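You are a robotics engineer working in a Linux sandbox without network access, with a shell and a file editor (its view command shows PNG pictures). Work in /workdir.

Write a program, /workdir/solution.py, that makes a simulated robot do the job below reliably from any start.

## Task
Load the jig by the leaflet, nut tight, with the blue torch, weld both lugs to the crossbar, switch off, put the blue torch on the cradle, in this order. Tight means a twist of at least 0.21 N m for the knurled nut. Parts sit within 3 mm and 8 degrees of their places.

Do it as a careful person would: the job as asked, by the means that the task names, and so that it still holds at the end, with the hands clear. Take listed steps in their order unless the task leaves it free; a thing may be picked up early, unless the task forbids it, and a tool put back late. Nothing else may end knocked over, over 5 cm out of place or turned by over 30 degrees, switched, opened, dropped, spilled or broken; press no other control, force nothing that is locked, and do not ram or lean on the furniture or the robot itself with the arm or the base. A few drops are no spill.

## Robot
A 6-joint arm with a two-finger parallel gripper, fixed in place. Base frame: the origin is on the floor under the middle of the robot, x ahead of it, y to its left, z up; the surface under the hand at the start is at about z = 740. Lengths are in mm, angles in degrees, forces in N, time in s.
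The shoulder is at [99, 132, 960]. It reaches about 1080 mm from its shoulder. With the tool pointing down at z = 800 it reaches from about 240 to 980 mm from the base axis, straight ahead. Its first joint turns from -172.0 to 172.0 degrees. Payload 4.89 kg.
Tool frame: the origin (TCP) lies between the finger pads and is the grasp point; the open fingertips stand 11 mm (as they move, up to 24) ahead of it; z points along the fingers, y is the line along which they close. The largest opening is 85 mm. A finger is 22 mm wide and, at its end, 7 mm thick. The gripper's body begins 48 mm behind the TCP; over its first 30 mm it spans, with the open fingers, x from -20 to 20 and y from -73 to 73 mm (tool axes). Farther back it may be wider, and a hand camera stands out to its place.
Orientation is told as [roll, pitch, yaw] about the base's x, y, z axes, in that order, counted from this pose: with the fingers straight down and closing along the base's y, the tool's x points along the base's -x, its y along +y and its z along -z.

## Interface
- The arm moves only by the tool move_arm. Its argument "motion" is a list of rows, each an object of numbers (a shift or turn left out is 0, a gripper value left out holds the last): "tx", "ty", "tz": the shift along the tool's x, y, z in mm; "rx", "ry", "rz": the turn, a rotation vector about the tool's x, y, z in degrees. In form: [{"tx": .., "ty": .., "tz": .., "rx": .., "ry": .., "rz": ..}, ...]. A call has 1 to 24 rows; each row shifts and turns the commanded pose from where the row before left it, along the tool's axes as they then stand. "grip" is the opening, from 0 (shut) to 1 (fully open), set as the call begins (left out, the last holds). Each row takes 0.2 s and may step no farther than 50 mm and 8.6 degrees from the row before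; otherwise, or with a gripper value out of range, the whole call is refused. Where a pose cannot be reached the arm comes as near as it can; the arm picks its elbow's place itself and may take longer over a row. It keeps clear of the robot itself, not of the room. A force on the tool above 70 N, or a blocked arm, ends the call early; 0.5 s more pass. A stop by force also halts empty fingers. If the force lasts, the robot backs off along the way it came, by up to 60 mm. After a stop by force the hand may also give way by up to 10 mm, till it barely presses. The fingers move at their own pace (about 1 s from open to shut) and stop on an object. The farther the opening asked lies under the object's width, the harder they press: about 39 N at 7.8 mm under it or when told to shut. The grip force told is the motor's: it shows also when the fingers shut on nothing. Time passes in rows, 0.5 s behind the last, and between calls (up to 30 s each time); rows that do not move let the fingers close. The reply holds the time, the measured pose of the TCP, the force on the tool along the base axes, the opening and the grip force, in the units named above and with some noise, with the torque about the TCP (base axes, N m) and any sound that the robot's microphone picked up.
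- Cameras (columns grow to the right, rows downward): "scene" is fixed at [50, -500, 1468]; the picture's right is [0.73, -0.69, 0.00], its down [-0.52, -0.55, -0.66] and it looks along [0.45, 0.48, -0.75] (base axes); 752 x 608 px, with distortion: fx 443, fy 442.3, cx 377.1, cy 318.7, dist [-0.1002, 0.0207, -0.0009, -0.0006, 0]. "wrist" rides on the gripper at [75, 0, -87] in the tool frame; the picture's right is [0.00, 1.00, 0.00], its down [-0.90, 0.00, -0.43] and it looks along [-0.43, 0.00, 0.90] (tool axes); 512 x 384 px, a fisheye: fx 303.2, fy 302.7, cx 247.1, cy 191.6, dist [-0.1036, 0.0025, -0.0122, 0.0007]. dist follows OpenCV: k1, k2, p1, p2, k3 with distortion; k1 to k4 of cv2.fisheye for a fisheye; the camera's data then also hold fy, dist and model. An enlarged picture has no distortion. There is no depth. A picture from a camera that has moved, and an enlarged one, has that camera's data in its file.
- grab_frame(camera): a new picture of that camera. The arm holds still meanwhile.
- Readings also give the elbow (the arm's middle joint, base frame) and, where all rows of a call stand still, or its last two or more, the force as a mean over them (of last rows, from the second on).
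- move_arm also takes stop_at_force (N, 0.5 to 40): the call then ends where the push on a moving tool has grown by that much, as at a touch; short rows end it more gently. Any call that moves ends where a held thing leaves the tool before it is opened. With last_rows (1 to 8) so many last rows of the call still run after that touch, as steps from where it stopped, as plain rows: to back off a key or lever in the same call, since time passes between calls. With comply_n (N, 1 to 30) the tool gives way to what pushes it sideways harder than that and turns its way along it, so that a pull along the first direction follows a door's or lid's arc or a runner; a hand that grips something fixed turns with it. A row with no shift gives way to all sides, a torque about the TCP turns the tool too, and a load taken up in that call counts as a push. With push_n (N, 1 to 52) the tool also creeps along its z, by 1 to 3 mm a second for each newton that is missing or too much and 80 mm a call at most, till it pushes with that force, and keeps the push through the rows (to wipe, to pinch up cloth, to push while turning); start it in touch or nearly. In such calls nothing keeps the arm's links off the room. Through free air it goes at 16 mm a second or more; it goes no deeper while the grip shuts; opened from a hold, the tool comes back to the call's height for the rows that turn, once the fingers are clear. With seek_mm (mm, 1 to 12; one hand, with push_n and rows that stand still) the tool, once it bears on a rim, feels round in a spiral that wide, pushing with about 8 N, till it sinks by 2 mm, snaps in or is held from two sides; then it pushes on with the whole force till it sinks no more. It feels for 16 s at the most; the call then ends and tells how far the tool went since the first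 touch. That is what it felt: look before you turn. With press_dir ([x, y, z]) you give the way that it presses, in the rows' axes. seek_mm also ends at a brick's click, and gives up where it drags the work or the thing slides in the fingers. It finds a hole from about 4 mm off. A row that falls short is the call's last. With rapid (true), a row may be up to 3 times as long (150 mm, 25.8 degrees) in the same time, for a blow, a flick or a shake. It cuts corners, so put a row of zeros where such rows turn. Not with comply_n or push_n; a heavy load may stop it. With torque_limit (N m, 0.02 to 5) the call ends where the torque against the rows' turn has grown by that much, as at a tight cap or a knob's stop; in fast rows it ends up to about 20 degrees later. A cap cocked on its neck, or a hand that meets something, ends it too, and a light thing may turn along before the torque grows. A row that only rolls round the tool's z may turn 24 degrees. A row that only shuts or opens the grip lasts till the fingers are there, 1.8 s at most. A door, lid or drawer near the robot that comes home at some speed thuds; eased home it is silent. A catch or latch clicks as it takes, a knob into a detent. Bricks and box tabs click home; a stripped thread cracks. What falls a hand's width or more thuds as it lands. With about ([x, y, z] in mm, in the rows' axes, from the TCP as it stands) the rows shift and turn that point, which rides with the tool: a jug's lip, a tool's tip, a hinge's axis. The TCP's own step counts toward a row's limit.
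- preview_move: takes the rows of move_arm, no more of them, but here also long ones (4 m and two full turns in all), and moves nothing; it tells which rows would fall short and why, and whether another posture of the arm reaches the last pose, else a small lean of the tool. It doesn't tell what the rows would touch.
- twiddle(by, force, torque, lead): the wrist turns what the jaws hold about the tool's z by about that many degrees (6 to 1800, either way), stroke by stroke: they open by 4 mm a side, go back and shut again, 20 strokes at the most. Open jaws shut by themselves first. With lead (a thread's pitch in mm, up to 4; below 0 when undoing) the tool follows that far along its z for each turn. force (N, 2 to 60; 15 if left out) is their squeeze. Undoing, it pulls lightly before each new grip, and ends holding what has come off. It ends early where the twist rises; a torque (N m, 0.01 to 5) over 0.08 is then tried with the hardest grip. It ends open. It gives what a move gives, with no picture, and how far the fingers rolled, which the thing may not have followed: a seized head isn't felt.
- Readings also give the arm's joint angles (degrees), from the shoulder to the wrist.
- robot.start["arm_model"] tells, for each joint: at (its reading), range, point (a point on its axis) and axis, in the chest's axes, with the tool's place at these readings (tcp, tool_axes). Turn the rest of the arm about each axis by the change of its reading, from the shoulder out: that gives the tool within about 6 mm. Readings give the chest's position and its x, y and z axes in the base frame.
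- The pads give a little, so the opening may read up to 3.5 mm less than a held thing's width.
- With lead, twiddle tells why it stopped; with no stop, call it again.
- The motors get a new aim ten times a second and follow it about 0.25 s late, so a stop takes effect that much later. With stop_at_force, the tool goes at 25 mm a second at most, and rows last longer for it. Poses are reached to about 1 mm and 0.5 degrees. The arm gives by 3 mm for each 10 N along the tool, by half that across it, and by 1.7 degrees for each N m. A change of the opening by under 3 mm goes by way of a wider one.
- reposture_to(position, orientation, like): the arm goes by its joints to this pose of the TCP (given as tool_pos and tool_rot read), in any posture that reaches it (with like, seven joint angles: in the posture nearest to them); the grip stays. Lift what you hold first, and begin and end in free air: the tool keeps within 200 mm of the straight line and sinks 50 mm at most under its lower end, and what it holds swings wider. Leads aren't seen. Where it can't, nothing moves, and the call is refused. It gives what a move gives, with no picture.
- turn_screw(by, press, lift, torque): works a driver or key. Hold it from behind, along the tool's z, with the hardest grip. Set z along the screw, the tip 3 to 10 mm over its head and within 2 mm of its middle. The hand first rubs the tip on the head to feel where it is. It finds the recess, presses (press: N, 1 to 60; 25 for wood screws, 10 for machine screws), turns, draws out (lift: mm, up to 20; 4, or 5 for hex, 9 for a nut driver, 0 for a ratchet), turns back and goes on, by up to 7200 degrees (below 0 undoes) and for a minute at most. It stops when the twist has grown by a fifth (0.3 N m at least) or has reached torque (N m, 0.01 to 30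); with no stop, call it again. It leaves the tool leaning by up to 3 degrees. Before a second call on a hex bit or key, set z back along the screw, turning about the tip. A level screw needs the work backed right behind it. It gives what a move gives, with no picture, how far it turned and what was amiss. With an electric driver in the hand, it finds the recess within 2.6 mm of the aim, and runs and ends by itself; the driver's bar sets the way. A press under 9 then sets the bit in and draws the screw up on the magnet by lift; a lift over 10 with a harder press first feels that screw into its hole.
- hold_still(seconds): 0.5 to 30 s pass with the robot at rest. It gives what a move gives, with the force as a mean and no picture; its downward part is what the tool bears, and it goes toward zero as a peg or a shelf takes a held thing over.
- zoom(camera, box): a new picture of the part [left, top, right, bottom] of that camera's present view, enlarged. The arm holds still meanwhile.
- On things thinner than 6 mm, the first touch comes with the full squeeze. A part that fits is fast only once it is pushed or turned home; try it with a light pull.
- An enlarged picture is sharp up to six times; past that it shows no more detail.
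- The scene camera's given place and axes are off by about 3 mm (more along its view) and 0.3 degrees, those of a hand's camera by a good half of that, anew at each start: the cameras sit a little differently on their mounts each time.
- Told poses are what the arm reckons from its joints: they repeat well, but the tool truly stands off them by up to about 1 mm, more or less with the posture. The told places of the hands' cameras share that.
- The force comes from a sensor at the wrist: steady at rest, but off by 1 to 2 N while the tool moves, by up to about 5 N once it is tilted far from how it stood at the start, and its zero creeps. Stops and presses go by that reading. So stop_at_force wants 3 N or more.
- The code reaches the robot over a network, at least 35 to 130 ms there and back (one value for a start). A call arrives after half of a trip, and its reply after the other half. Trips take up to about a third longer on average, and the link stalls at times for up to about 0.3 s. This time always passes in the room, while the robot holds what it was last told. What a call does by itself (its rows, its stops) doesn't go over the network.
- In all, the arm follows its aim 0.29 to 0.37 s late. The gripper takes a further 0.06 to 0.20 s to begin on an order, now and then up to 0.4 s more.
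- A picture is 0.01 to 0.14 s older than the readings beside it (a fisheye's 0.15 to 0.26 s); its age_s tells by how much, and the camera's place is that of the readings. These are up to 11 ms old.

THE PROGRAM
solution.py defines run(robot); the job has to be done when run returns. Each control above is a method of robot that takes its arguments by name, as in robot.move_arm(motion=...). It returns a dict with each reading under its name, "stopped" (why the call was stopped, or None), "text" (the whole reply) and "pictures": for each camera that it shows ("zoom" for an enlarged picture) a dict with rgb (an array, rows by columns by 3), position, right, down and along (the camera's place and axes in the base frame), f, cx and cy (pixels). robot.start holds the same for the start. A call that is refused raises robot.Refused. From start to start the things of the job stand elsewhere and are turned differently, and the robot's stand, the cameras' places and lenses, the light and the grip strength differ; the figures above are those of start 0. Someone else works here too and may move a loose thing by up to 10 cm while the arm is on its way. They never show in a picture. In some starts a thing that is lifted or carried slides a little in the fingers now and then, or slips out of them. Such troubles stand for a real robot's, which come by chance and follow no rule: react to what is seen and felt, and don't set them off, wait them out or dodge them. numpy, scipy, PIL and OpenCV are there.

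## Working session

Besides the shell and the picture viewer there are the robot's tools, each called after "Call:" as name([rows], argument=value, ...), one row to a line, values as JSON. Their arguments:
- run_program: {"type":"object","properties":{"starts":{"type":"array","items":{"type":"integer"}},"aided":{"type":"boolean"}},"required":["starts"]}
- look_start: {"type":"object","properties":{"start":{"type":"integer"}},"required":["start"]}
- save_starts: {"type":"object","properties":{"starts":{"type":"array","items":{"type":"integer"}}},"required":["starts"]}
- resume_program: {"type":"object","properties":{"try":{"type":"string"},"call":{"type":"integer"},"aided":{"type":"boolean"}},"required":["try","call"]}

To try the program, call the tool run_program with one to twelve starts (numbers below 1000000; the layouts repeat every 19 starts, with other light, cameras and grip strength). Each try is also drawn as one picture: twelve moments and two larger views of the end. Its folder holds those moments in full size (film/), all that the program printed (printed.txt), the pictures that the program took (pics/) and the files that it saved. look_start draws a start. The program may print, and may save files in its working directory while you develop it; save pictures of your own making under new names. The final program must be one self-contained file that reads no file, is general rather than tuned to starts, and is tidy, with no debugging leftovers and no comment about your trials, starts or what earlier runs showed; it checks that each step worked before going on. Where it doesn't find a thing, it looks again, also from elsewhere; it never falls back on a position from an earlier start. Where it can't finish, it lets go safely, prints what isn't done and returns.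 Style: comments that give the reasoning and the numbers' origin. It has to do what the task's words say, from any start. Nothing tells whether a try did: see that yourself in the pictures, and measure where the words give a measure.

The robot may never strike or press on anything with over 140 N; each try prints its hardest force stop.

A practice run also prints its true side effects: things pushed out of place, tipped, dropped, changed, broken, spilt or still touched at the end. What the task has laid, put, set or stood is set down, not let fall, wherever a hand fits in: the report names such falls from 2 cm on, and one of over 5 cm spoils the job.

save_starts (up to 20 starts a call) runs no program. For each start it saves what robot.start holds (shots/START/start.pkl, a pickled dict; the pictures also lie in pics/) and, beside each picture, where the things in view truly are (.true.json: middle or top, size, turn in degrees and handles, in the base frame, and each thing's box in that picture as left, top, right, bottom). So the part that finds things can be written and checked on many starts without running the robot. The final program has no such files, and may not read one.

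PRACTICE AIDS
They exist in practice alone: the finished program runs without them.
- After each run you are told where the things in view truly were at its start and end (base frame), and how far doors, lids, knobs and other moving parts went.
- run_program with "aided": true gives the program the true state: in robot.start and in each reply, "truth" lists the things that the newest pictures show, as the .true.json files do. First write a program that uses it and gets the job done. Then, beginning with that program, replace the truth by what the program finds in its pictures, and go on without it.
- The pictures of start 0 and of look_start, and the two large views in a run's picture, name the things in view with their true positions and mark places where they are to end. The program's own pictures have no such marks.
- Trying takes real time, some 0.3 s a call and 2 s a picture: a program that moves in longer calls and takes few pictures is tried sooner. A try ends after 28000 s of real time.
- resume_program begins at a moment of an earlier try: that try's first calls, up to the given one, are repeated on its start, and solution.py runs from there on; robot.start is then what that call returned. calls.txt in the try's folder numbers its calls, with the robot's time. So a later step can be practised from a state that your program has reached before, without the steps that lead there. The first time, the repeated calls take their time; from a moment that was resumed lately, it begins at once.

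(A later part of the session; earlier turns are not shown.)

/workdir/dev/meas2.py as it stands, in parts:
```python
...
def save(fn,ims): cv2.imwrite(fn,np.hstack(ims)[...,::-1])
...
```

Call:
run_program(starts=[31,32,33,34,35,36,37], aided=true)

```text
start 31: the program ran to its end; ended at 54 s after 44 calls; force stops 0; side effects: none; picture: runs/009_start31/film.png
truly, at the start (base frame, mm): crossbar middle [562.0, 269.0, 760.0], turned -95.0 degrees; locating pin middle [490.0, 470.0, 789.0], turned 30.0 degrees; pivot bush middle [736.0, 290.0, 765.0], turned -14.0 degrees; copper spacer middle [765.0, -70.0, 750.0], turned 164.0 degrees; lug plate middle [625.0, -247.0, 763.0], turned -72.0 degrees; locating pin middle [625.0, 555.0, 777.0], turned 164.0 degrees; pivot bush middle [765.0, 444.0, 765.0], turned 54.0 degrees; copper spacer middle [871.0, -185.0, 750.0], turned -5.0 degrees; lug plate middle [650.0, -323.0, 763.0], turned -72.0 degrees; clamp strap middle [682.0, 412.0, 764.0], turned -86.0 degrees; knurled nut middle [780.0, 366.0, 748.0], turned 48.0 degrees; blue torch middle [810.0, -184.0, 807.0], turned -90.0 degrees; cradle top [810.0, -210.0, 819.0], turned -90.0 degrees; blue pin board middle [600.0, 442.0, 754.0], turned -86.0 degrees
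truly, at the end (base frame, mm): crossbar middle [562.0, 269.0, 760.0], turned -95.0 degrees; locating pin middle [490.0, 470.0, 789.0], turned 30.0 degrees; pivot bush middle [736.0, 290.0, 765.0], turned -14.0 degrees; copper spacer middle [765.0, -70.0, 750.0], turned 164.0 degrees; lug plate middle [625.0, -247.0, 763.0], turned -72.0 degrees; locating pin middle [625.0, 555.0, 777.0], turned 164.0 degrees; pivot bush middle [765.0, 444.0, 765.0], turned 54.0 degrees; copper spacer middle [871.0, -185.0, 750.0], turned -5.0 degrees; lug plate middle [650.0, -323.0, 763.0], turned -72.0 degrees; clamp strap middle [682.0, 412.0, 764.0], turned -86.0 degrees; knurled nut middle [780.0, 366.0, 748.0], turned 48.0 degrees; blue torch middle [810.0, -184.0, 807.0], turned -90.0 degrees; cradle top [810.0, -210.0, 819.0], turned -90.0 degrees; red torch button middle [810.0, -164.0, 856.0], slid to -0.0 (shut 0.0, open 4.0); blue lug board middle [618.0, -225.0, 752.0], turned -72.0 degrees; leaflet middle [995.0, 277.0, 873.0], turned -104.0 degrees
truly, parts that move: red torch button slides from 0 (shut) to 4 (open) mm: -0 at the start, -0 to -0 on the way, -0 at the end

start 32: the program ran to its end; ended at 58 s after 48 calls; force stops 0; side effects: none; picture: runs/009_start32/film.png
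truly, at the start (base frame, mm): crossbar middle [341.0, 591.0, 760.0], turned -43.0 degrees; locating pin middle [470.0, 453.0, 793.0], turned 156.0 degrees; pivot bush middle [302.0, 838.0, 765.0], turned -72.0 degrees; copper spacer middle [656.0, 59.0, 755.0], turned 11.0 degrees; lug plate middle [638.0, 171.0, 763.0], turned -53.0 degrees; locating pin middle [217.0, 872.0, 777.0], turned -119.0 degrees; pivot bush middle [257.0, 756.0, 777.0], turned -124.0 degrees; copper spacer middle [731.0, 308.0, 750.0], turned -71.0 degrees; lug plate middle [687.0, 108.0, 763.0], turned -53.0 degrees; clamp strap middle [322.0, 743.0, 764.0], turned -44.0 degrees; knurled nut middle [387.0, 793.0, 748.0], turned 59.0 degrees; blue torch middle [809.0, 408.0, 807.0], turned -45.0 degrees; cradle top [827.0, 389.0, 819.0], turned -45.0 degrees; blue pin board middle [241.0, 710.0, 754.0], turned -44.0 degrees
truly, at the end (base frame, mm): crossbar middle [341.0, 591.0, 760.0], turned -43.0 degrees; locating pin middle [470.0, 453.0, 793.0], turned 156.0 degrees; pivot bush middle [302.0, 838.0, 765.0], turned -72.0 degrees; copper spacer middle [656.0, 59.0, 755.0], turned 11.0 degrees; lug plate middle [638.0, 171.0, 763.0], turned -53.0 degrees; locating pin middle [217.0, 872.0, 777.0], turned -119.0 degrees; pivot bush middle [257.0, 756.0, 777.0], turned -124.0 degrees; copper spacer middle [731.0, 308.0, 750.0], turned -71.0 degrees; lug plate middle [687.0, 108.0, 763.0], turned -53.0 degrees; clamp strap middle [322.0, 743.0, 764.0], turned -44.0 degrees; knurled nut middle [387.0, 793.0, 748.0], turned 59.0 degrees; blue torch middle [809.0, 408.0, 807.0], turned -45.0 degrees; cradle top [827.0, 389.0, 819.0], turned -45.0 degrees; blue lug board middle [624.0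, 190.0, 752.0], turned -53.0 degrees; red torch button middle [795.0, 421.0, 856.0], slid to -0.0 (shut 0.0, open 4.0); blue torch lead middle [1007.0, 264.0, 764.0]
truly, parts that move: red torch button slides from 0 (shut) to 4 (open) mm: -0 at the start, -0 to -0 on the way, -0 at the end

start 33: the program ran to its end; ended at 58 s after 48 calls; force stops 0; side effects: none; picture: runs/009_start33/film.png
truly, at the start (base frame, mm): crossbar middle [635.0, -190.0, 760.0], turned -133.0 degrees; locating pin middle [645.0, 1.0, 777.0], turned 45.0 degrees; pivot bush middle [858.0, -11.0, 765.0], turned -36.0 degrees; copper spacer middle [286.0, -648.0, 750.0], turned 169.0 degrees; lug plate middle [252.0, -502.0, 763.0], turned -151.0 degrees; locating pin middle [732.0, -391.0, 751.0], turned 40.0 degrees; pivot bush middle [775.0, -281.0, 765.0], turned -89.0 degrees; copper spacer middle [422.0, -340.0, 750.0], turned 86.0 degrees; lug plate middle [182.0, -541.0, 763.0], turned -151.0 degrees; clamp strap middle [795.0, -166.0, 764.0], turned -135.0 degrees; knurled nut middle [871.0, -166.0, 751.0], turned -66.0 degrees; blue torch middle [478.0, -667.0, 807.0], turned -135.0 degrees; cradle top [460.0, -686.0, 819.0], turned -135.0 degrees; blue lug board middle [272.0, -491.0, 752.0], turned -151.0 degrees; red torch button middle [492.0, -653.0, 856.0], slid to -0.0 (shut 0.0, open 4.0)
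truly, at the end (base frame, mm): crossbar middle [635.0, -190.0, 760.0], turned -133.0 degrees; locating pin middle [645.0, 1.0, 777.0], turned 45.0 degrees; pivot bush middle [858.0, -11.0, 765.0], turned -36.0 degrees; copper spacer middle [286.0, -648.0, 750.0], turned 169.0 degrees; lug plate middle [252.0, -502.0, 763.0], turned -151.0 degrees; locating pin middle [732.0, -391.0, 751.0], turned 40.0 degrees; pivot bush middle [775.0, -281.0, 765.0], turned -89.0 degrees; copper spacer middle [422.0, -340.0, 750.0], turned 86.0 degrees; lug plate middle [182.0, -541.0, 763.0], turned -151.0 degrees; clamp strap middle [795.0, -166.0, 764.0], turned -135.0 degrees; knurled nut middle [871.0, -166.0, 751.0], turned -66.0 degrees; blue torch middle [478.0, -667.0, 807.0], turned -135.0 degrees; cradle top [460.0, -686.0, 819.0], turned -135.0 degrees; blue lug board middle [272.0, -491.0, 752.0], turned -151.0 degrees; red torch button middle [492.0, -653.0, 856.0], slid to -0.0 (shut 0.0, open 4.0); blue pin board middle [764.0, -85.0, 754.0], turned -135.0 degrees
truly, parts that move: red torch button slides from 0 (shut) to 4 (open) mm: -0 at the start, -0 to -0 on the way, -0 at the end

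start 34: the program ran to its end; ended at 59 s after 48 calls; force stops 0; side effects: none; picture: runs/009_start34/film.png
truly, at the start (base frame, mm): crossbar middle [714.0, 186.0, 760.0], turned -85.0 degrees; locating pin middle [807.0, 364.0, 777.0], turned 123.0 degrees; pivot bush middle [484.0, 420.0, 765.0], turned -15.0 degrees; copper spacer middle [571.0, -460.0, 750.0], turned -106.0 degrees; lug plate middle [687.0, -394.0, 763.0], turned -91.0 degrees; locating pin middle [665.0, 44.0, 793.0], turned -29.0 degrees; pivot bush middle [649.0, 233.0, 749.0], turned -173.0 degrees; copper spacer middle [704.0, -130.0, 750.0], turned 35.0 degrees; lug plate middle [685.0, -474.0, 763.0], turned -91.0 degrees; clamp strap middle [700.0, 326.0, 764.0], turned -88.0 degrees; knurled nut middle [668.0, 465.0, 754.0], turned 176.0 degrees; blue torch middle [860.0, -284.0, 807.0], turned -90.0 degrees; cradle top [860.0, -310.0, 819.0], turned -90.0 degrees; blue pin board middle [619.0, 358.0, 754.0], turned -88.0 degrees
truly, at the end (base frame, mm): crossbar middle [714.0, 186.0, 760.0], turned -85.0 degrees; locating pin middle [807.0, 364.0, 777.0], turned 123.0 degrees; pivot bush middle [484.0, 420.0, 765.0], turned -15.0 degrees; copper spacer middle [571.0, -460.0, 750.0], turned -106.0 degrees; lug plate middle [687.0, -394.0, 763.0], turned -91.0 degrees; locating pin middle [665.0, 44.0, 793.0], turned -29.0 degrees; pivot bush middle [649.0, 233.0, 749.0], turned -173.0 degrees; copper spacer middle [704.0, -130.0, 750.0], turned 35.0 degrees; lug plate middle [685.0, -474.0, 763.0], turned -91.0 degrees; clamp strap middle [700.0, 326.0, 764.0], turned -88.0 degrees; knurled nut middle [668.0, 465.0, 754.0], turned 176.0 degrees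; blue torch middle [860.0, -284.0, 807.0], turned -90.0 degrees; cradle top [860.0, -310.0, 819.0], turned -90.0 degrees; red torch button middle [860.0, -264.0, 856.0], slid to -0.0 (shut 0.0, open 4.0); blue lug board middle [687.0, -371.0, 752.0], turned -91.0 degrees; leaflet middle [1006.0, 192.0, 873.0], turned -77.0 degrees
truly, parts that move: red torch button slides from 0 (shut) to 4 (open) mm: -0 at the start, -0 to -0 on the way, -0 at the end

start 35: the program ran to its end; ended at 52 s after 44 calls; force stops 0; side effects: none; picture: runs/009_start35/film.png
truly, at the start (base frame, mm): crossbar middle [523.0, -244.0, 760.0], turned -136.0 degrees; locating pin middle [777.0, -174.0, 777.0], turned 64.0 degrees; pivot bush middle [531.0, -350.0, 765.0], turned 173.0 degrees; copper spacer middle [132.0, -374.0, 750.0], turned 159.0 degrees; lug plate middle [184.0, -614.0, 763.0], turned -130.0 degrees; locating pin middle [383.0, -298.0, 793.0], turned 155.0 degrees; pivot bush middle [561.0, -66.0, 777.0], turned 112.0 degrees; copper spacer middle [204.0, -359.0, 750.0], turned 144.0 degrees; lug plate middle [132.0, -676.0, 763.0], turned -130.0 degrees; clamp strap middle [604.0, -182.0, 764.0], turned -143.0 degrees; knurled nut middle [651.0, -79.0, 760.0], turned 45.0 degrees; blue torch middle [302.0, -702.0, 807.0], turned -135.0 degrees; cradle top [283.0, -721.0, 819.0], turned -135.0 degrees; red torch button middle [316.0, -689.0, 856.0], slid to -0.0 (shut 0.0, open 4.0); blue lug board middle [199.0, -597.0, 752.0], turned -130.0 degrees; leaflet middle [752.0, -457.0, 873.0], turned -128.0 degrees
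truly, at the end (base frame, mm): crossbar middle [523.0, -244.0, 760.0], turned -136.0 degrees; locating pin middle [777.0, -174.0, 777.0], turned 64.0 degrees; pivot bush middle [531.0, -350.0, 765.0], turned 173.0 degrees; copper spacer middle [132.0, -374.0, 750.0], turned 159.0 degrees; lug plate middle [184.0, -614.0, 763.0], turned -130.0 degrees; locating pin middle [383.0, -298.0, 793.0], turned 155.0 degrees; pivot bush middle [561.0, -66.0, 777.0], turned 112.0 degrees; copper spacer middle [204.0, -359.0, 750.0], turned 144.0 degrees; lug plate middle [132.0, -676.0, 763.0], turned -130.0 degrees; clamp strap middle [604.0, -182.0, 764.0], turned -143.0 degrees; knurled nut middle [651.0, -79.0, 760.0], turned 45.0 degrees; blue torch middle [302.0, -702.0, 807.0], turned -135.0 degrees; cradle top [283.0, -721.0, 819.0], turned -135.0 degrees; blue lug board middle [199.0, -597.0, 752.0], turned -130.0 degrees; red torch button middle [316.0, -689.0, 856.0], slid to -0.0 (shut 0.0, open 4.0); blue pin board middle [584.0, -97.0, 754.0], turned -143.0 degrees
truly, parts that move: red torch button slides from 0 (shut) to 4 (open) mm: -0 at the start, -0 to -0 on the way, -0 at the end

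start 36: the program ran to its end; ended at 57 s after 44 calls; force stops 0; side effects: none; picture: runs/009_start36/film.png
truly, at the start (base frame, mm): crossbar middle [525.0, -350.0, 760.0], turned -137.0 degrees; locating pin middle [362.0, -463.0, 793.0], turned 98.0 degrees; pivot bush middle [616.0, -371.0, 765.0], turned 50.0 degrees; copper spacer middle [448.0, -832.0, 750.0], turned 62.0 degrees; lug plate middle [187.0, -710.0, 763.0], turned -142.0 degrees; locating pin middle [613.0, -505.0, 777.0], turned 157.0 degrees; pivot bush middle [796.0, -222.0, 765.0], turned -33.0 degrees; copper spacer middle [74.0, -783.0, 750.0], turned -137.0 degrees; lug plate middle [124.0, -759.0, 763.0], turned -142.0 degrees; clamp strap middle [690.0, -343.0, 764.0], turned -135.0 degrees; blue torch middle [373.0, -844.0, 807.0], turned -135.0 degrees; cradle top [354.0, -863.0, 819.0], turned -135.0 degrees; blue lug board middle [206.0, -696.0, 752.0], turned -142.0 degrees
truly, at the end (base frame, mm): crossbar middle [525.0, -350.0, 760.0], turned -137.0 degrees; locating pin middle [362.0, -463.0, 793.0], turned 98.0 degrees; pivot bush middle [616.0, -371.0, 765.0], turned 50.0 degrees; copper spacer middle [448.0, -832.0, 750.0], turned 62.0 degrees; lug plate middle [187.0, -710.0, 763.0], turned -142.0 degrees; locating pin middle [613.0, -505.0, 777.0], turned 157.0 degrees; copper spacer middle [74.0, -783.0, 750.0], turned -137.0 degrees; lug plate middle [124.0, -759.0, 763.0], turned -142.0 degrees; clamp strap middle [690.0, -343.0, 764.0], turned -135.0 degrees; blue torch middle [373.0, -844.0, 807.0], turned -135.0 degrees; cradle top [354.0, -863.0, 819.0], turned -135.0 degrees; red torch button middle [386.0, -830.0, 856.0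], slid to -0.0 (shut 0.0, open 4.0); blue lug board middle [206.0, -696.0, 752.0], turned -142.0 degrees; leaflet middle [799.0, -623.0, 873.0], turned -127.0 degrees; blue torch lead middle [229.0, -1042.0, 764.0]
truly, parts that move: red torch button slides from 0 (shut) to 4 (open) mm: -0 at the start, -0 to -0 on the way, -0 at the end

start 37: the program ran to its end; ended at 58 s after 44 calls; force stops 0; side effects: none; picture: runs/009_start37/film.png
truly, at the start (base frame, mm): crossbar middle [623.0, -282.0, 760.0], turned -133.0 degrees; locating pin middle [649.0, 16.0, 777.0], turned 76.0 degrees; pivot bush middle [641.0, -452.0, 765.0], turned -110.0 degrees; copper spacer middle [356.0, -590.0, 750.0], turned -126.0 degrees; lug plate middle [153.0, -580.0, 763.0], turned -142.0 degrees; locating pin middle [861.0, -102.0, 777.0], turned 41.0 degrees; pivot bush middle [806.0, -301.0, 765.0], turned -177.0 degrees; copper spacer middle [262.0, -594.0, 750.0], turned -144.0 degrees; lug plate middle [89.0, -629.0, 763.0], turned -142.0 degrees; clamp strap middle [711.0, -208.0, 764.0], turned -139.0 degrees; knurled nut middle [691.0, -153.0, 760.0], turned 8.0 degrees; blue torch middle [408.0, -738.0, 807.0], turned -135.0 degrees; cradle top [389.0, -757.0, 819.0], turned -135.0 degrees; blue lug board middle [171.0, -566.0, 752.0], turned -142.0 degrees; red torch button middle [421.0, -724.0, 856.0], slid to -0.0 (shut 0.0, open 4.0)
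truly, at the end (base frame, mm): crossbar middle [623.0, -282.0, 760.0], turned -133.0 degrees; locating pin middle [649.0, 16.0, 777.0], turned 76.0 degrees; pivot bush middle [641.0, -452.0, 765.0], turned -110.0 degrees; copper spacer middle [356.0, -590.0, 750.0], turned -126.0 degrees; lug plate middle [153.0, -580.0, 763.0], turned -142.0 degrees; locating pin middle [861.0, -102.0, 777.0], turned 41.0 degrees; pivot bush middle [806.0, -301.0, 765.0], turned -177.0 degrees; copper spacer middle [262.0, -594.0, 750.0], turned -144.0 degrees; lug plate middle [89.0, -629.0, 763.0], turned -142.0 degrees; clamp strap middle [711.0, -208.0, 764.0], turned -139.0 degrees; knurled nut middle [691.0, -153.0, 760.0], turned 8.0 degrees; blue torch middle [408.0, -738.0, 807.0], turned -135.0 degrees; cradle top [389.0, -757.0, 819.0], turned -135.0 degrees; red torch button middle [421.0, -724.0, 856.0], slid to -0.0 (shut 0.0, open 4.0); blue lug board middle [171.0, -566.0, 752.0], turned -142.0 degrees; leaflet middle [829.0, -586.0, 873.0], turned -132.0 degrees
truly, parts that move: red torch button slides from 0 (shut) to 4 (open) mm: -0 at the start, -0 to -0 on the way, -0 at the end
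```

```bash
cd /workdir; cat > dev/data.py <<'E'
import pickle,glob,numpy as np
def folder(s): return sorted(glob.glob(f'/workdir/runs/00[789]_start{s}'))[0]
def load(s):
    f=folder(s); return pickle.load(open(f+'/shots.pkl','rb')),pickle.load(open(f+'/meta.pkl','rb'))
E
cd dev; python3 -c "
from data import *
from PIL import Image
S,M=load(19)
print(M['jig']); 
for k,t in M['things'].items(): print(t)
print({k:v for k,v in S[0]['pic'].items() if k!='rgb'})
ims=[s['pic']['rgb'] for s in S[:14]]
print([i.shape for i in ims])
W=Image.new('RGB',(512*5,512*2))
for k,i in enumerate(ims[4:]): W.paste(Image.fromarray(i),((k%5)*512,(k//5)*512))
W.resize((2000,800),Image.LANCZOS).save('/tmp/a.png')
"
```

```text
(array([602.56435927, 175.08524027]), np.float64(0.01334166456570214))
{'name': 'crossbar', 'centre': [681.0, 319.0, 760.0], 'size': [40.0, 220.0, 40.0], 'yaw': -96.0, 'tilt': 0, 'foot_top_z': [740.0, 780.0]}
{'name': 'locating pin', 'centre': [692.0, 512.0, 789.0], 'size': [30.0, 30.0, 75.0], 'yaw': 51.0, 'tilt': 0, 'foot_top_z': [752.0, 827.0]}
{'name': 'pivot bush', 'centre': [769.0, 440.0, 750.0], 'size': [19.0, 19.0, 50.0], 'yaw': -87.0, 'tilt': 90, 'foot_top_z': [736.0, 763.0]}
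{'name': 'copper spacer', 'centre': [703.0, -261.0, 750.0], 'size': [28.0, 28.0, 20.0], 'yaw': 4.0, 'tilt': 0, 'foot_top_z': [740.0, 760.0]}
{'name': 'lug plate', 'centre': [573.0, -177.0, 763.0], 'size': [46.0, 44.0, 8.0], 'yaw': -73.0, 'tilt': 0, 'foot_top_z': [759.0, 767.0]}
{'name': 'locating pin', 'centre': [549.0, 151.0, 793.0], 'size': [30.0, 30.0, 75.0], 'yaw': -27.0, 'tilt': 0, 'foot_top_z': [756.0, 831.0]}
{'name': 'pivot bush', 'centre': [481.0, 366.0, 765.0], 'size': [19.0, 19.0, 50.0], 'yaw': -177.0, 'tilt': 0, 'foot_top_z': [740.0, 790.0]}
{'name': 'copper spacer', 'centre': [771.0, 154.0, 750.0], 'size': [28.0, 28.0, 20.0], 'yaw': 118.0, 'tilt': 0, 'foot_top_z': [740.0, 760.0]}
{'name': 'lug plate', 'centre': [596.0, -254.0, 763.0], 'size': [46.0, 44.0, 8.0], 'yaw': -73.0, 'tilt': 0, 'foot_top_z': [759.0, 767.0]}
{'name': 'clamp strap', 'centre': [694.0, 428.0, 764.0], 'size': [84.0, 24.0, 10.0], 'yaw': -90.0, 'tilt': 0, 'foot_top_z': [759.0, 769.0]}
{'name': 'knurled nut', 'centre': [714.0, 568.0, 754.0], 'size': [30.0, 30.0, 17.0], 'yaw': -81.0, 'tilt': 49, 'foot_top_z': [736.0, 772.0]}
{'name': 'blue torch', 'centre': [810.0, -134.0, 807.0], 'size': [253.0, 30.0, 88.0], 'yaw': -90.0, 'tilt': 0, 'foot_top_z': [763.0, 851.0]}
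{'name': 'blue lug board', 'centre': [566.0, -155.0, 752.0], 'size': [285.0, 80.0, 25.0], 'yaw': -73.0, 'tilt': 0, 'foot_top_z': [740.0, 765.0]}
{'name': 'blue pin board', 'centre': [614.0, 464.0, 754.0], 'size': [190.0, 240.0, 28.0], 'yaw': -90.0, 'tilt': 0, 'foot_top_z': [740.0, 768.0]}
{'name': 'red torch button', 'centre': [810.0, -114.0, 856.0], 'handles': [[810.0, -114.0, 860.0]], 'moves': 'slides', 'axis': [0.0, 0.0, -1.0], 'now': -0.0, 'shut_open': [0.0, 4.0]}
{'name': 'blue torch lead', 'centre': [849.0, -376.0, 764.0], 'corners': [[810.0, -258.0, 835.0], [738.0, -451.0, 746.0], [865.0, -494.0, 745.0], [1004.0, -255.0, 790.0]], 'top_z': 835.0}
{'name': 'leaflet', 'centre': [994.0, 282.0, 873.0], 'size': [420.0, 193.0, 265.0], 'yaw': -109.0, 'tilt': 0, 'foot_top_z': [740.0, 1005.0]}
{'position': array([ 603.1,  184.3, 1055.5]), 'right': array([1.0e+00, 2.0e-04, 1.8e-03]), 'down': array([-2.000e-04, -9.629e-01,  2.697e-01]), 'along': array([ 0.0018, -0.2697, -0.9629]), 'f': 376.1, 'cx': 257.3, 'cy': 381.2, 'age_s': 0.228}
[(512, 512, 3), (512, 512, 3), (512, 512, 3), (512, 512, 3), (512, 512, 3), (512, 512, 3), (512, 512, 3), (512, 512, 3), (512, 512, 3), (512, 512, 3), (512, 512, 3), (512, 512, 3), (512, 512, 3), (512, 512, 3)]
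```

View /tmp/a.png

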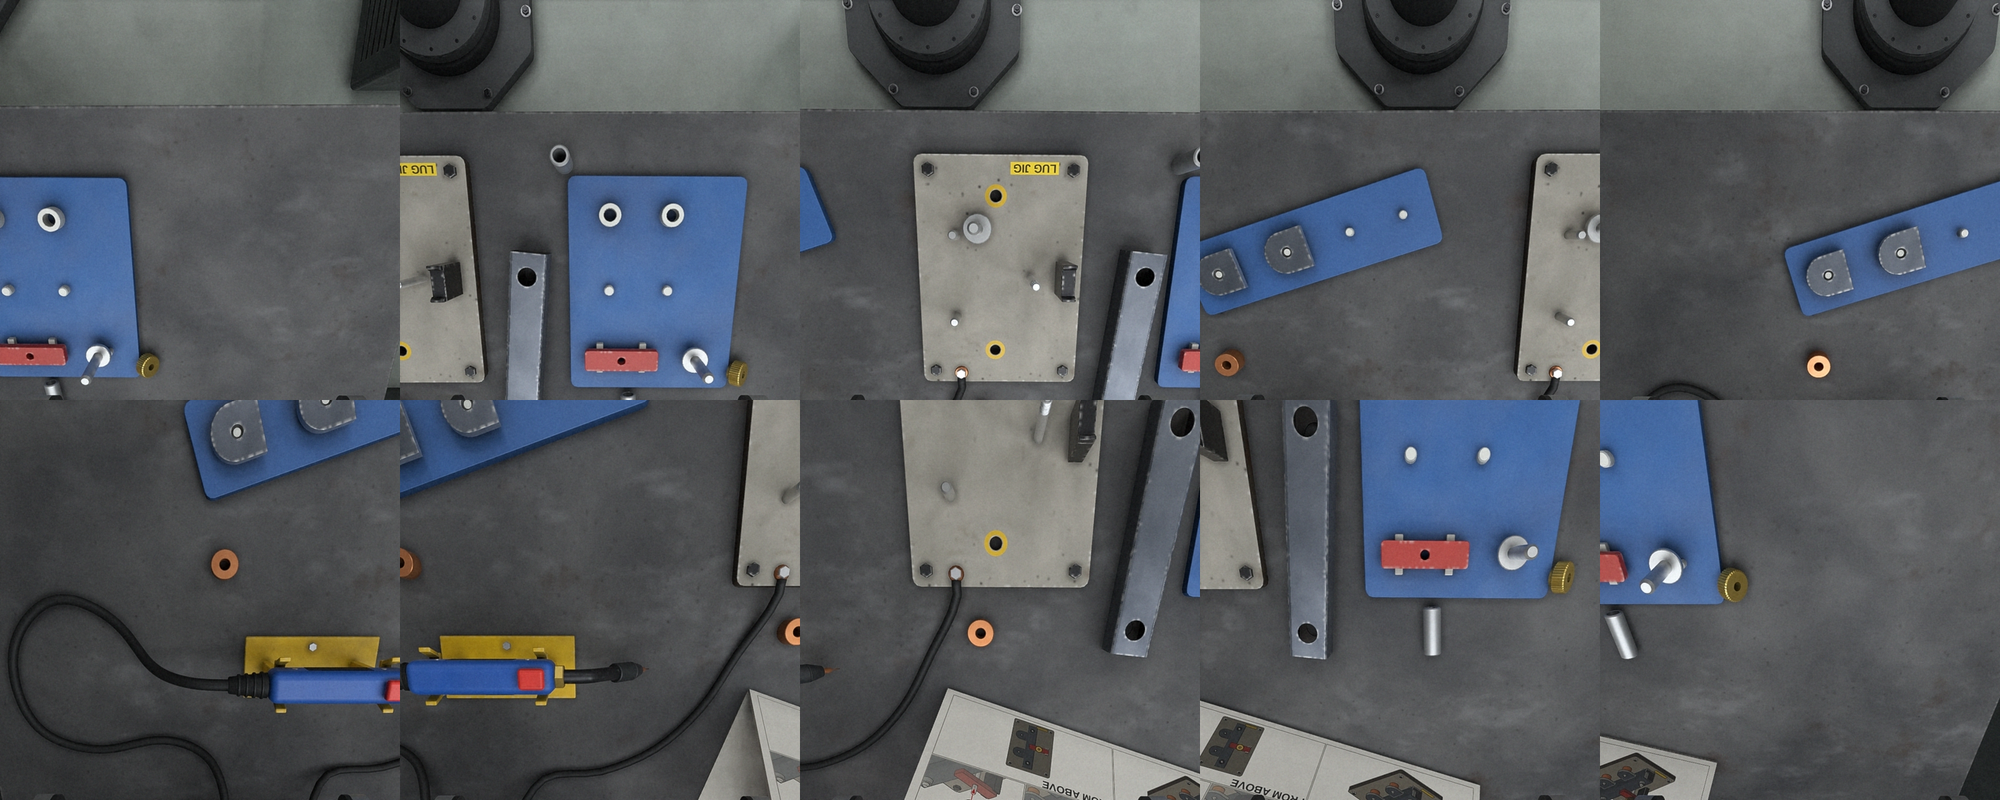

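```bash
cd /workdir/dev; python3 -c "
from data import *
from PIL import Image,ImageDraw
for name in ('locating pin','pivot bush','copper spacer','knurled nut'):
    ims=[]
    for s in range(19,38):
        S,M=load(s)
        c=[x for x in S if name in x['tag']]
        for x in c[::2]:
            im=Image.fromarray(x['pic']['rgb']).resize((256,256),Image.LANCZOS); ImageDraw.Draw(im).text((2,2),str(s),fill='yellow'); ims.append(im)
    W=Image.new('RGB',(256*7,256*((len(ims)+6)//7)))
    for k,i in enumerate(ims): W.paste(i,((k%7)*256,(k//7)*256))
    W.save('/tmp/%s.png'%name.split()[1])
"
```

```text
(no output)
```

View /tmp/pin.png

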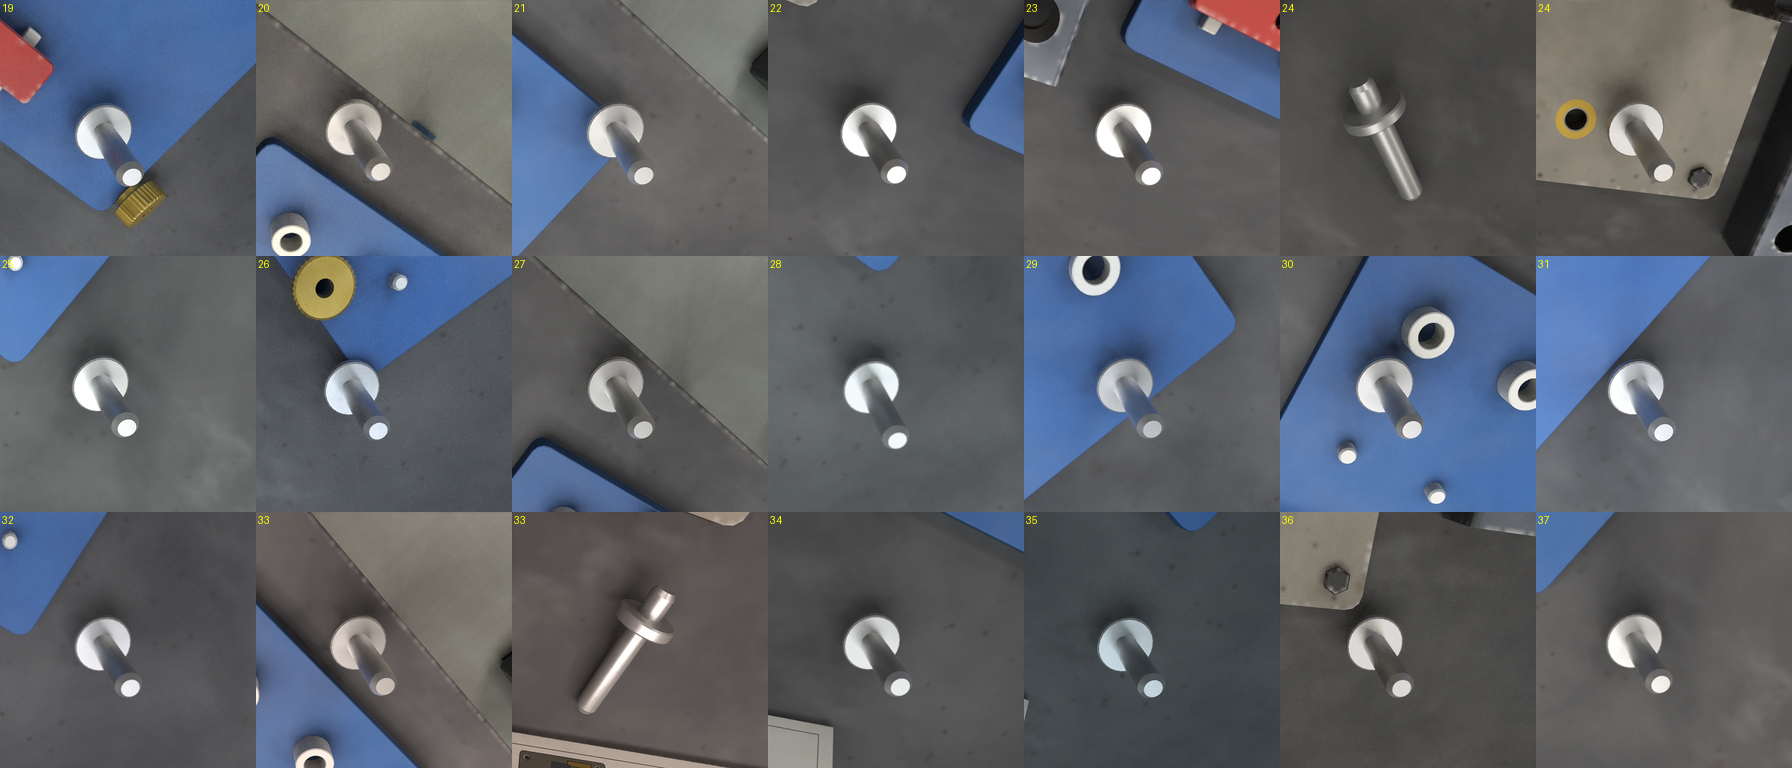

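View /tmp/bush.png

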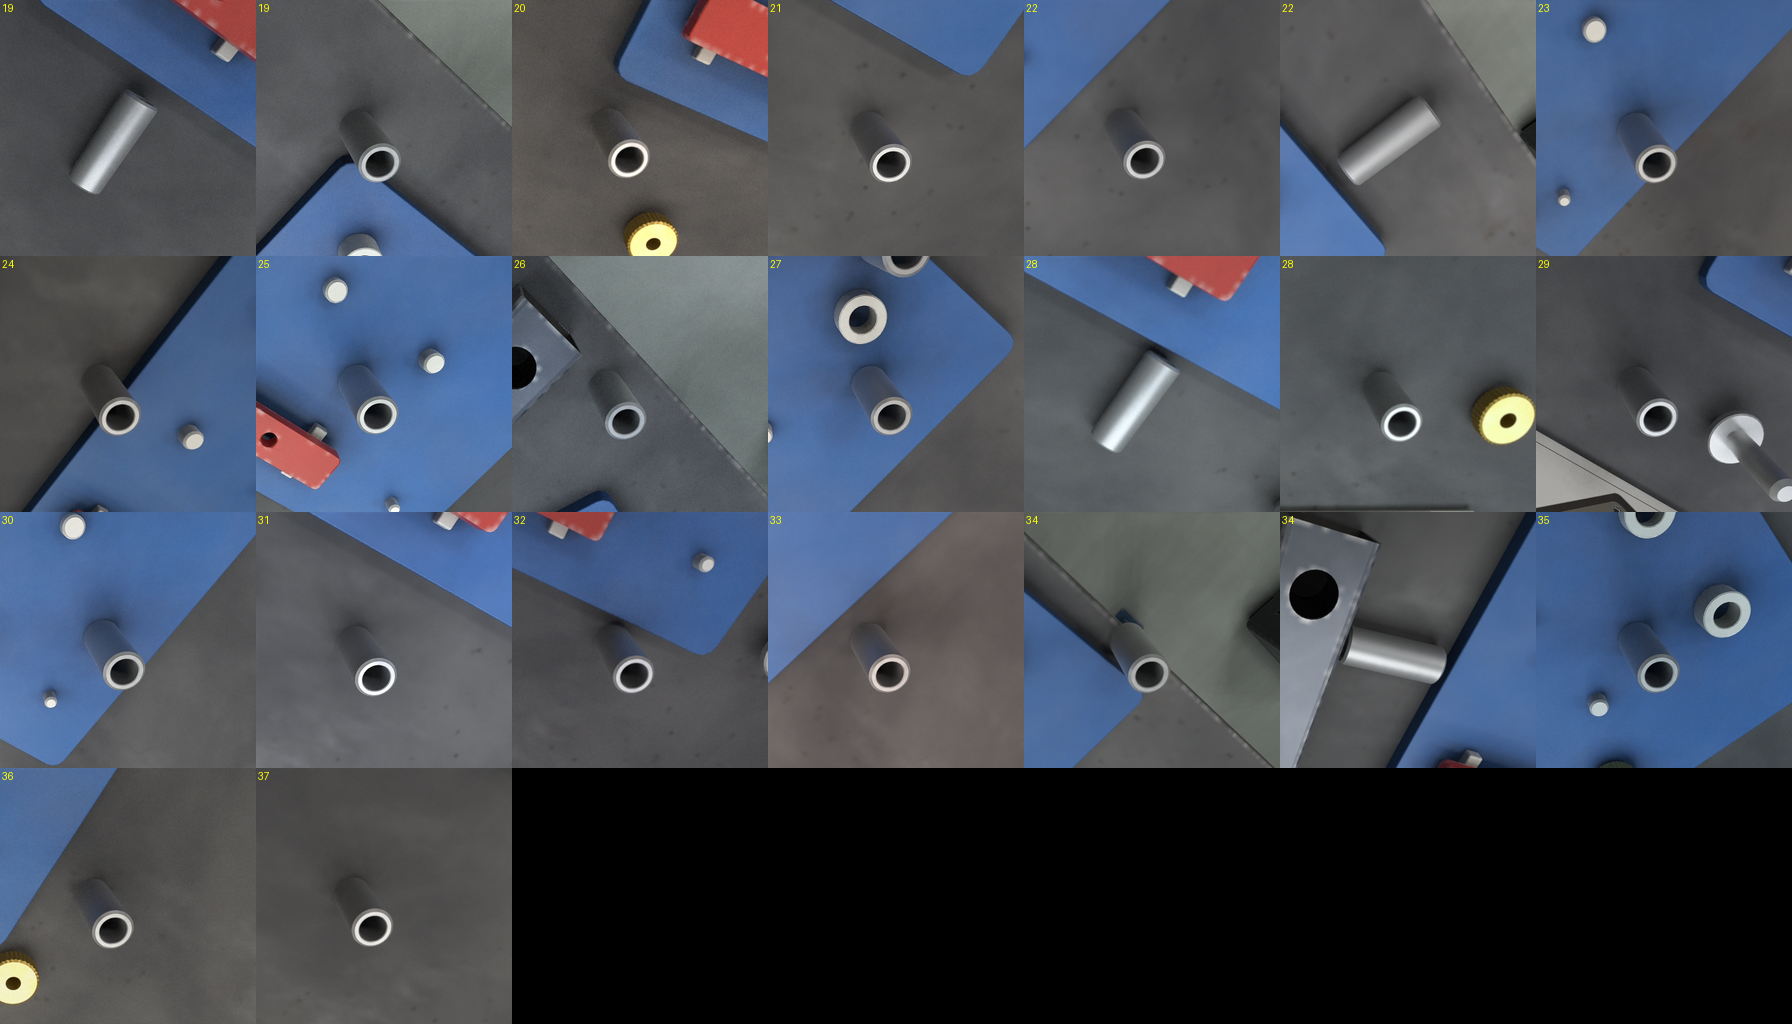

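View /tmp/nut.png

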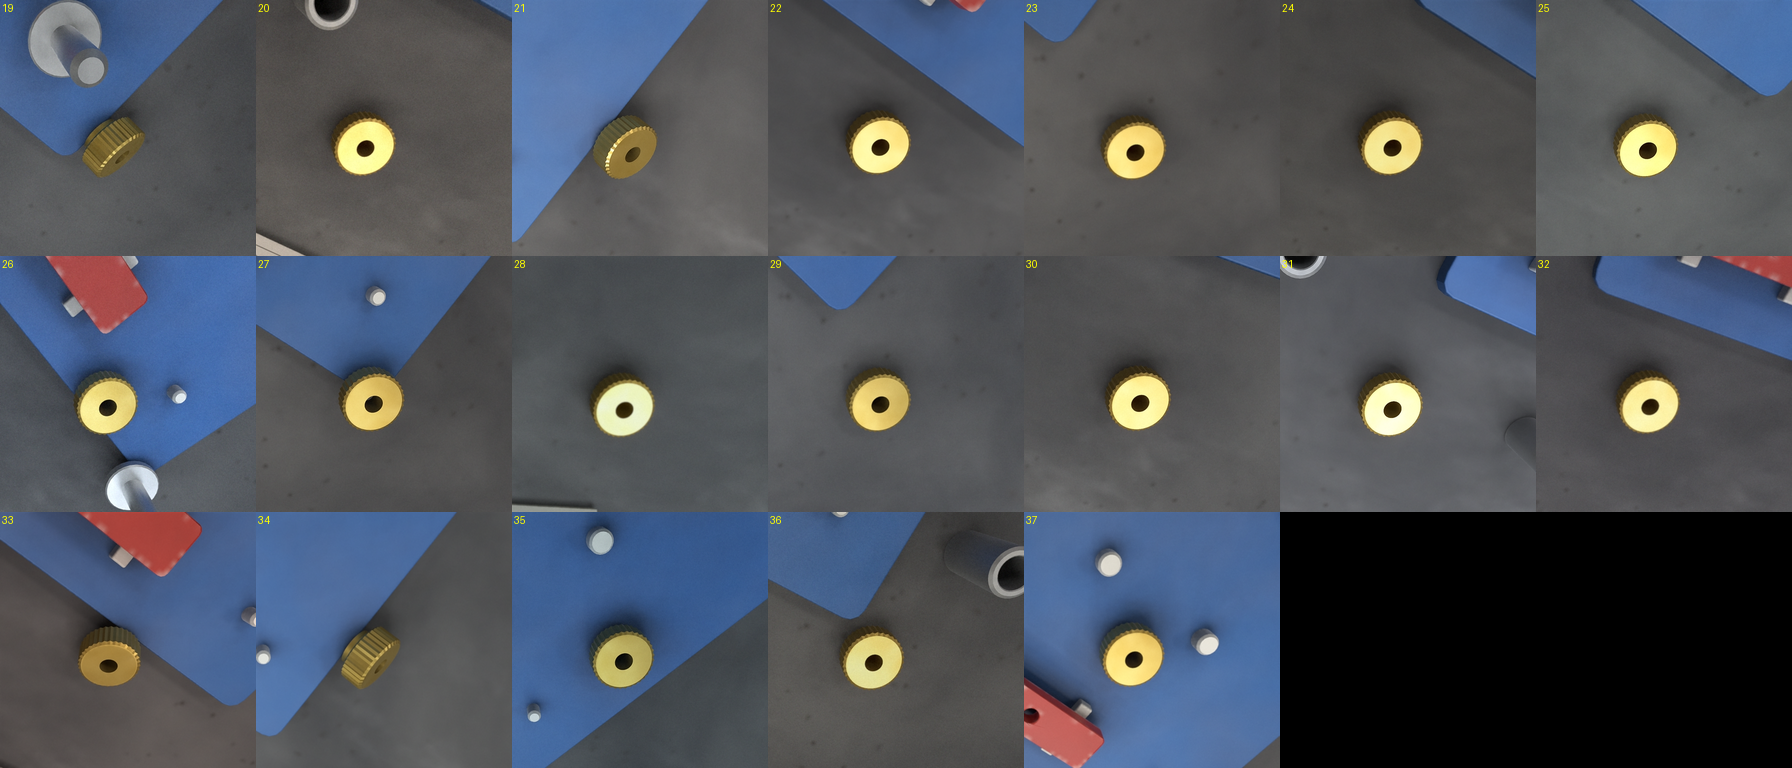

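View /tmp/spacer.png

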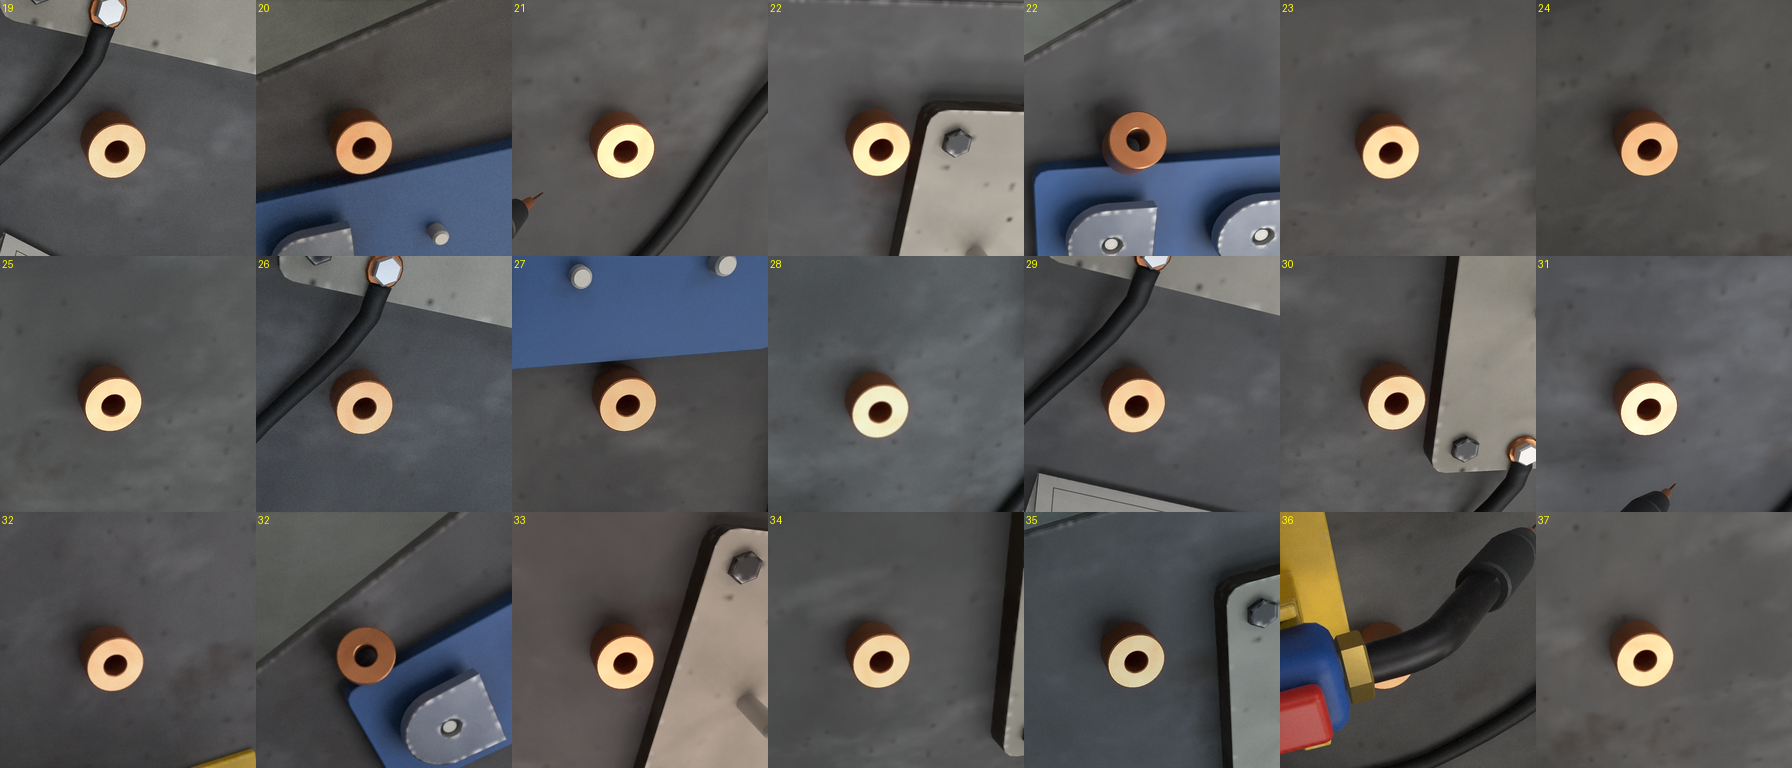

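```bash
cd /workdir/dev; python3 -c "
from data import *
from PIL import Image,ImageDraw
ims=[]
for s in range(19,38):
    S,M=load(s)
    st=M['start']; print(s,st.get('chest position'),st.get('chest_position'),st['tool_pos'],st['arm_model']['point'][0],end=' | ')
    for x in S:
        if x['tag'].startswith('close'):
            t=[t for t in M['things'].values() if '%s %s'%(t['name'],t['centre']) in x['tag']][0]
            if t['tilt']>40 and (t['name']=='pivot bush' or s in (19,24,34)):
                im=Image.fromarray(x['pic']['rgb'][106:426,96:416]).resize((480,480),Image.BICUBIC); ImageDraw.Draw(im).text((2,2),'%d %s %s'%(s,t['yaw'],t['tilt']),fill='yellow'); ims.append(im)
print(list(st.keys()))
W=Image.new('RGB',(480*4,480*((len(ims)+3)//4)))
for k,i in enumerate(ims): W.paste(i,((k%4)*480,(k//4)*480))
W.save('/tmp/a.png')
"
```

```text
19 [-0.0, 0.0, 960.0] None [442.8, -279.5, 1094.0] [60.0, 0.0, 0.0] | 20 [-0.1, 0.0, 960.0] None [560.2, 31.1, 1098.9] [60.0, 0.0, 0.0] | 21 [0.1, 0.0, 959.9] None [579.4, -69.5, 1107.8] [60.0, 0.0, 0.0] | 22 [0.2, -0.0, 959.8] None [248.6, -440.4, 1090.8] [60.0, 0.0, 0.0] | 23 [-0.0, -0.2, 960.1] None [326.8, -489.4, 1085.8] [60.0, 0.0, 0.0] | 24 [0.1, -0.0, 959.9] None [559.4, 36.8, 1102.7] [60.0, 0.0, 0.0] | 25 [0.1, -0.2, 959.9] None [614.5, -156.4, 1050.9] [60.0, 0.0, 0.0] | 26 [0.0, -0.1, 959.7] None [351.3, 342.8, 1031.6] [60.0, 0.0, 0.0] | 27 [0.2, 0.0, 960.2] None [534.3, 168.9, 1046.6] [60.0, 0.0, 0.0] | 28 [-0.1, -0.1, 959.9] None [433.2, -208.3, 1090.7] [60.0, 0.0, 0.0] | 29 [0.0, -0.1, 960.0] None [80.0, -429.4, 1050.8] [60.0, 0.0, 0.0] | 30 [0.1, -0.0, 960.0] None [379.1, -508.2, 1054.5] [60.0, 0.0, 0.0] | 31 [0.0, 0.1, 960.0] None [550.7, 196.1, 1066.5] [60.0, 0.0, 0.0] | 32 [-0.0, 0.0, 960.1] None [85.3, 429.8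, 1016.5] [60.0, 0.0, 0.0] | 33 [0.0, 0.0, 960.1] None [244.2, -464.5, 1093.4] [60.0, 0.0, 0.0] | 34 [-0.1, 0.0, 959.9] None [559.0, 36.7, 1020.4] [60.0, 0.0, 0.0] | 35 [0.2, 0.2, 959.9] None [403.0, -454.1, 1098.4] [60.0, 0.0, 0.0] | 36 [0.1, 0.0, 960.1] None [-85.7, -771.0, 1076.5] [60.0, 0.0, 0.0] | 37 [0.1, -0.0, 959.8] None [253.5, -435.2, 1125.0] [60.0, 0.0, 0.0] | ['stopped', 'text', 't', 'tool_pos', 'tool_rot', 'contact_force', 'wrist_torque', 'opening', 'grasp_force', 'joint angles', 'elbow', 'chest position', 'chest axes', 'truth', 'pictures', 'arm_model']
```

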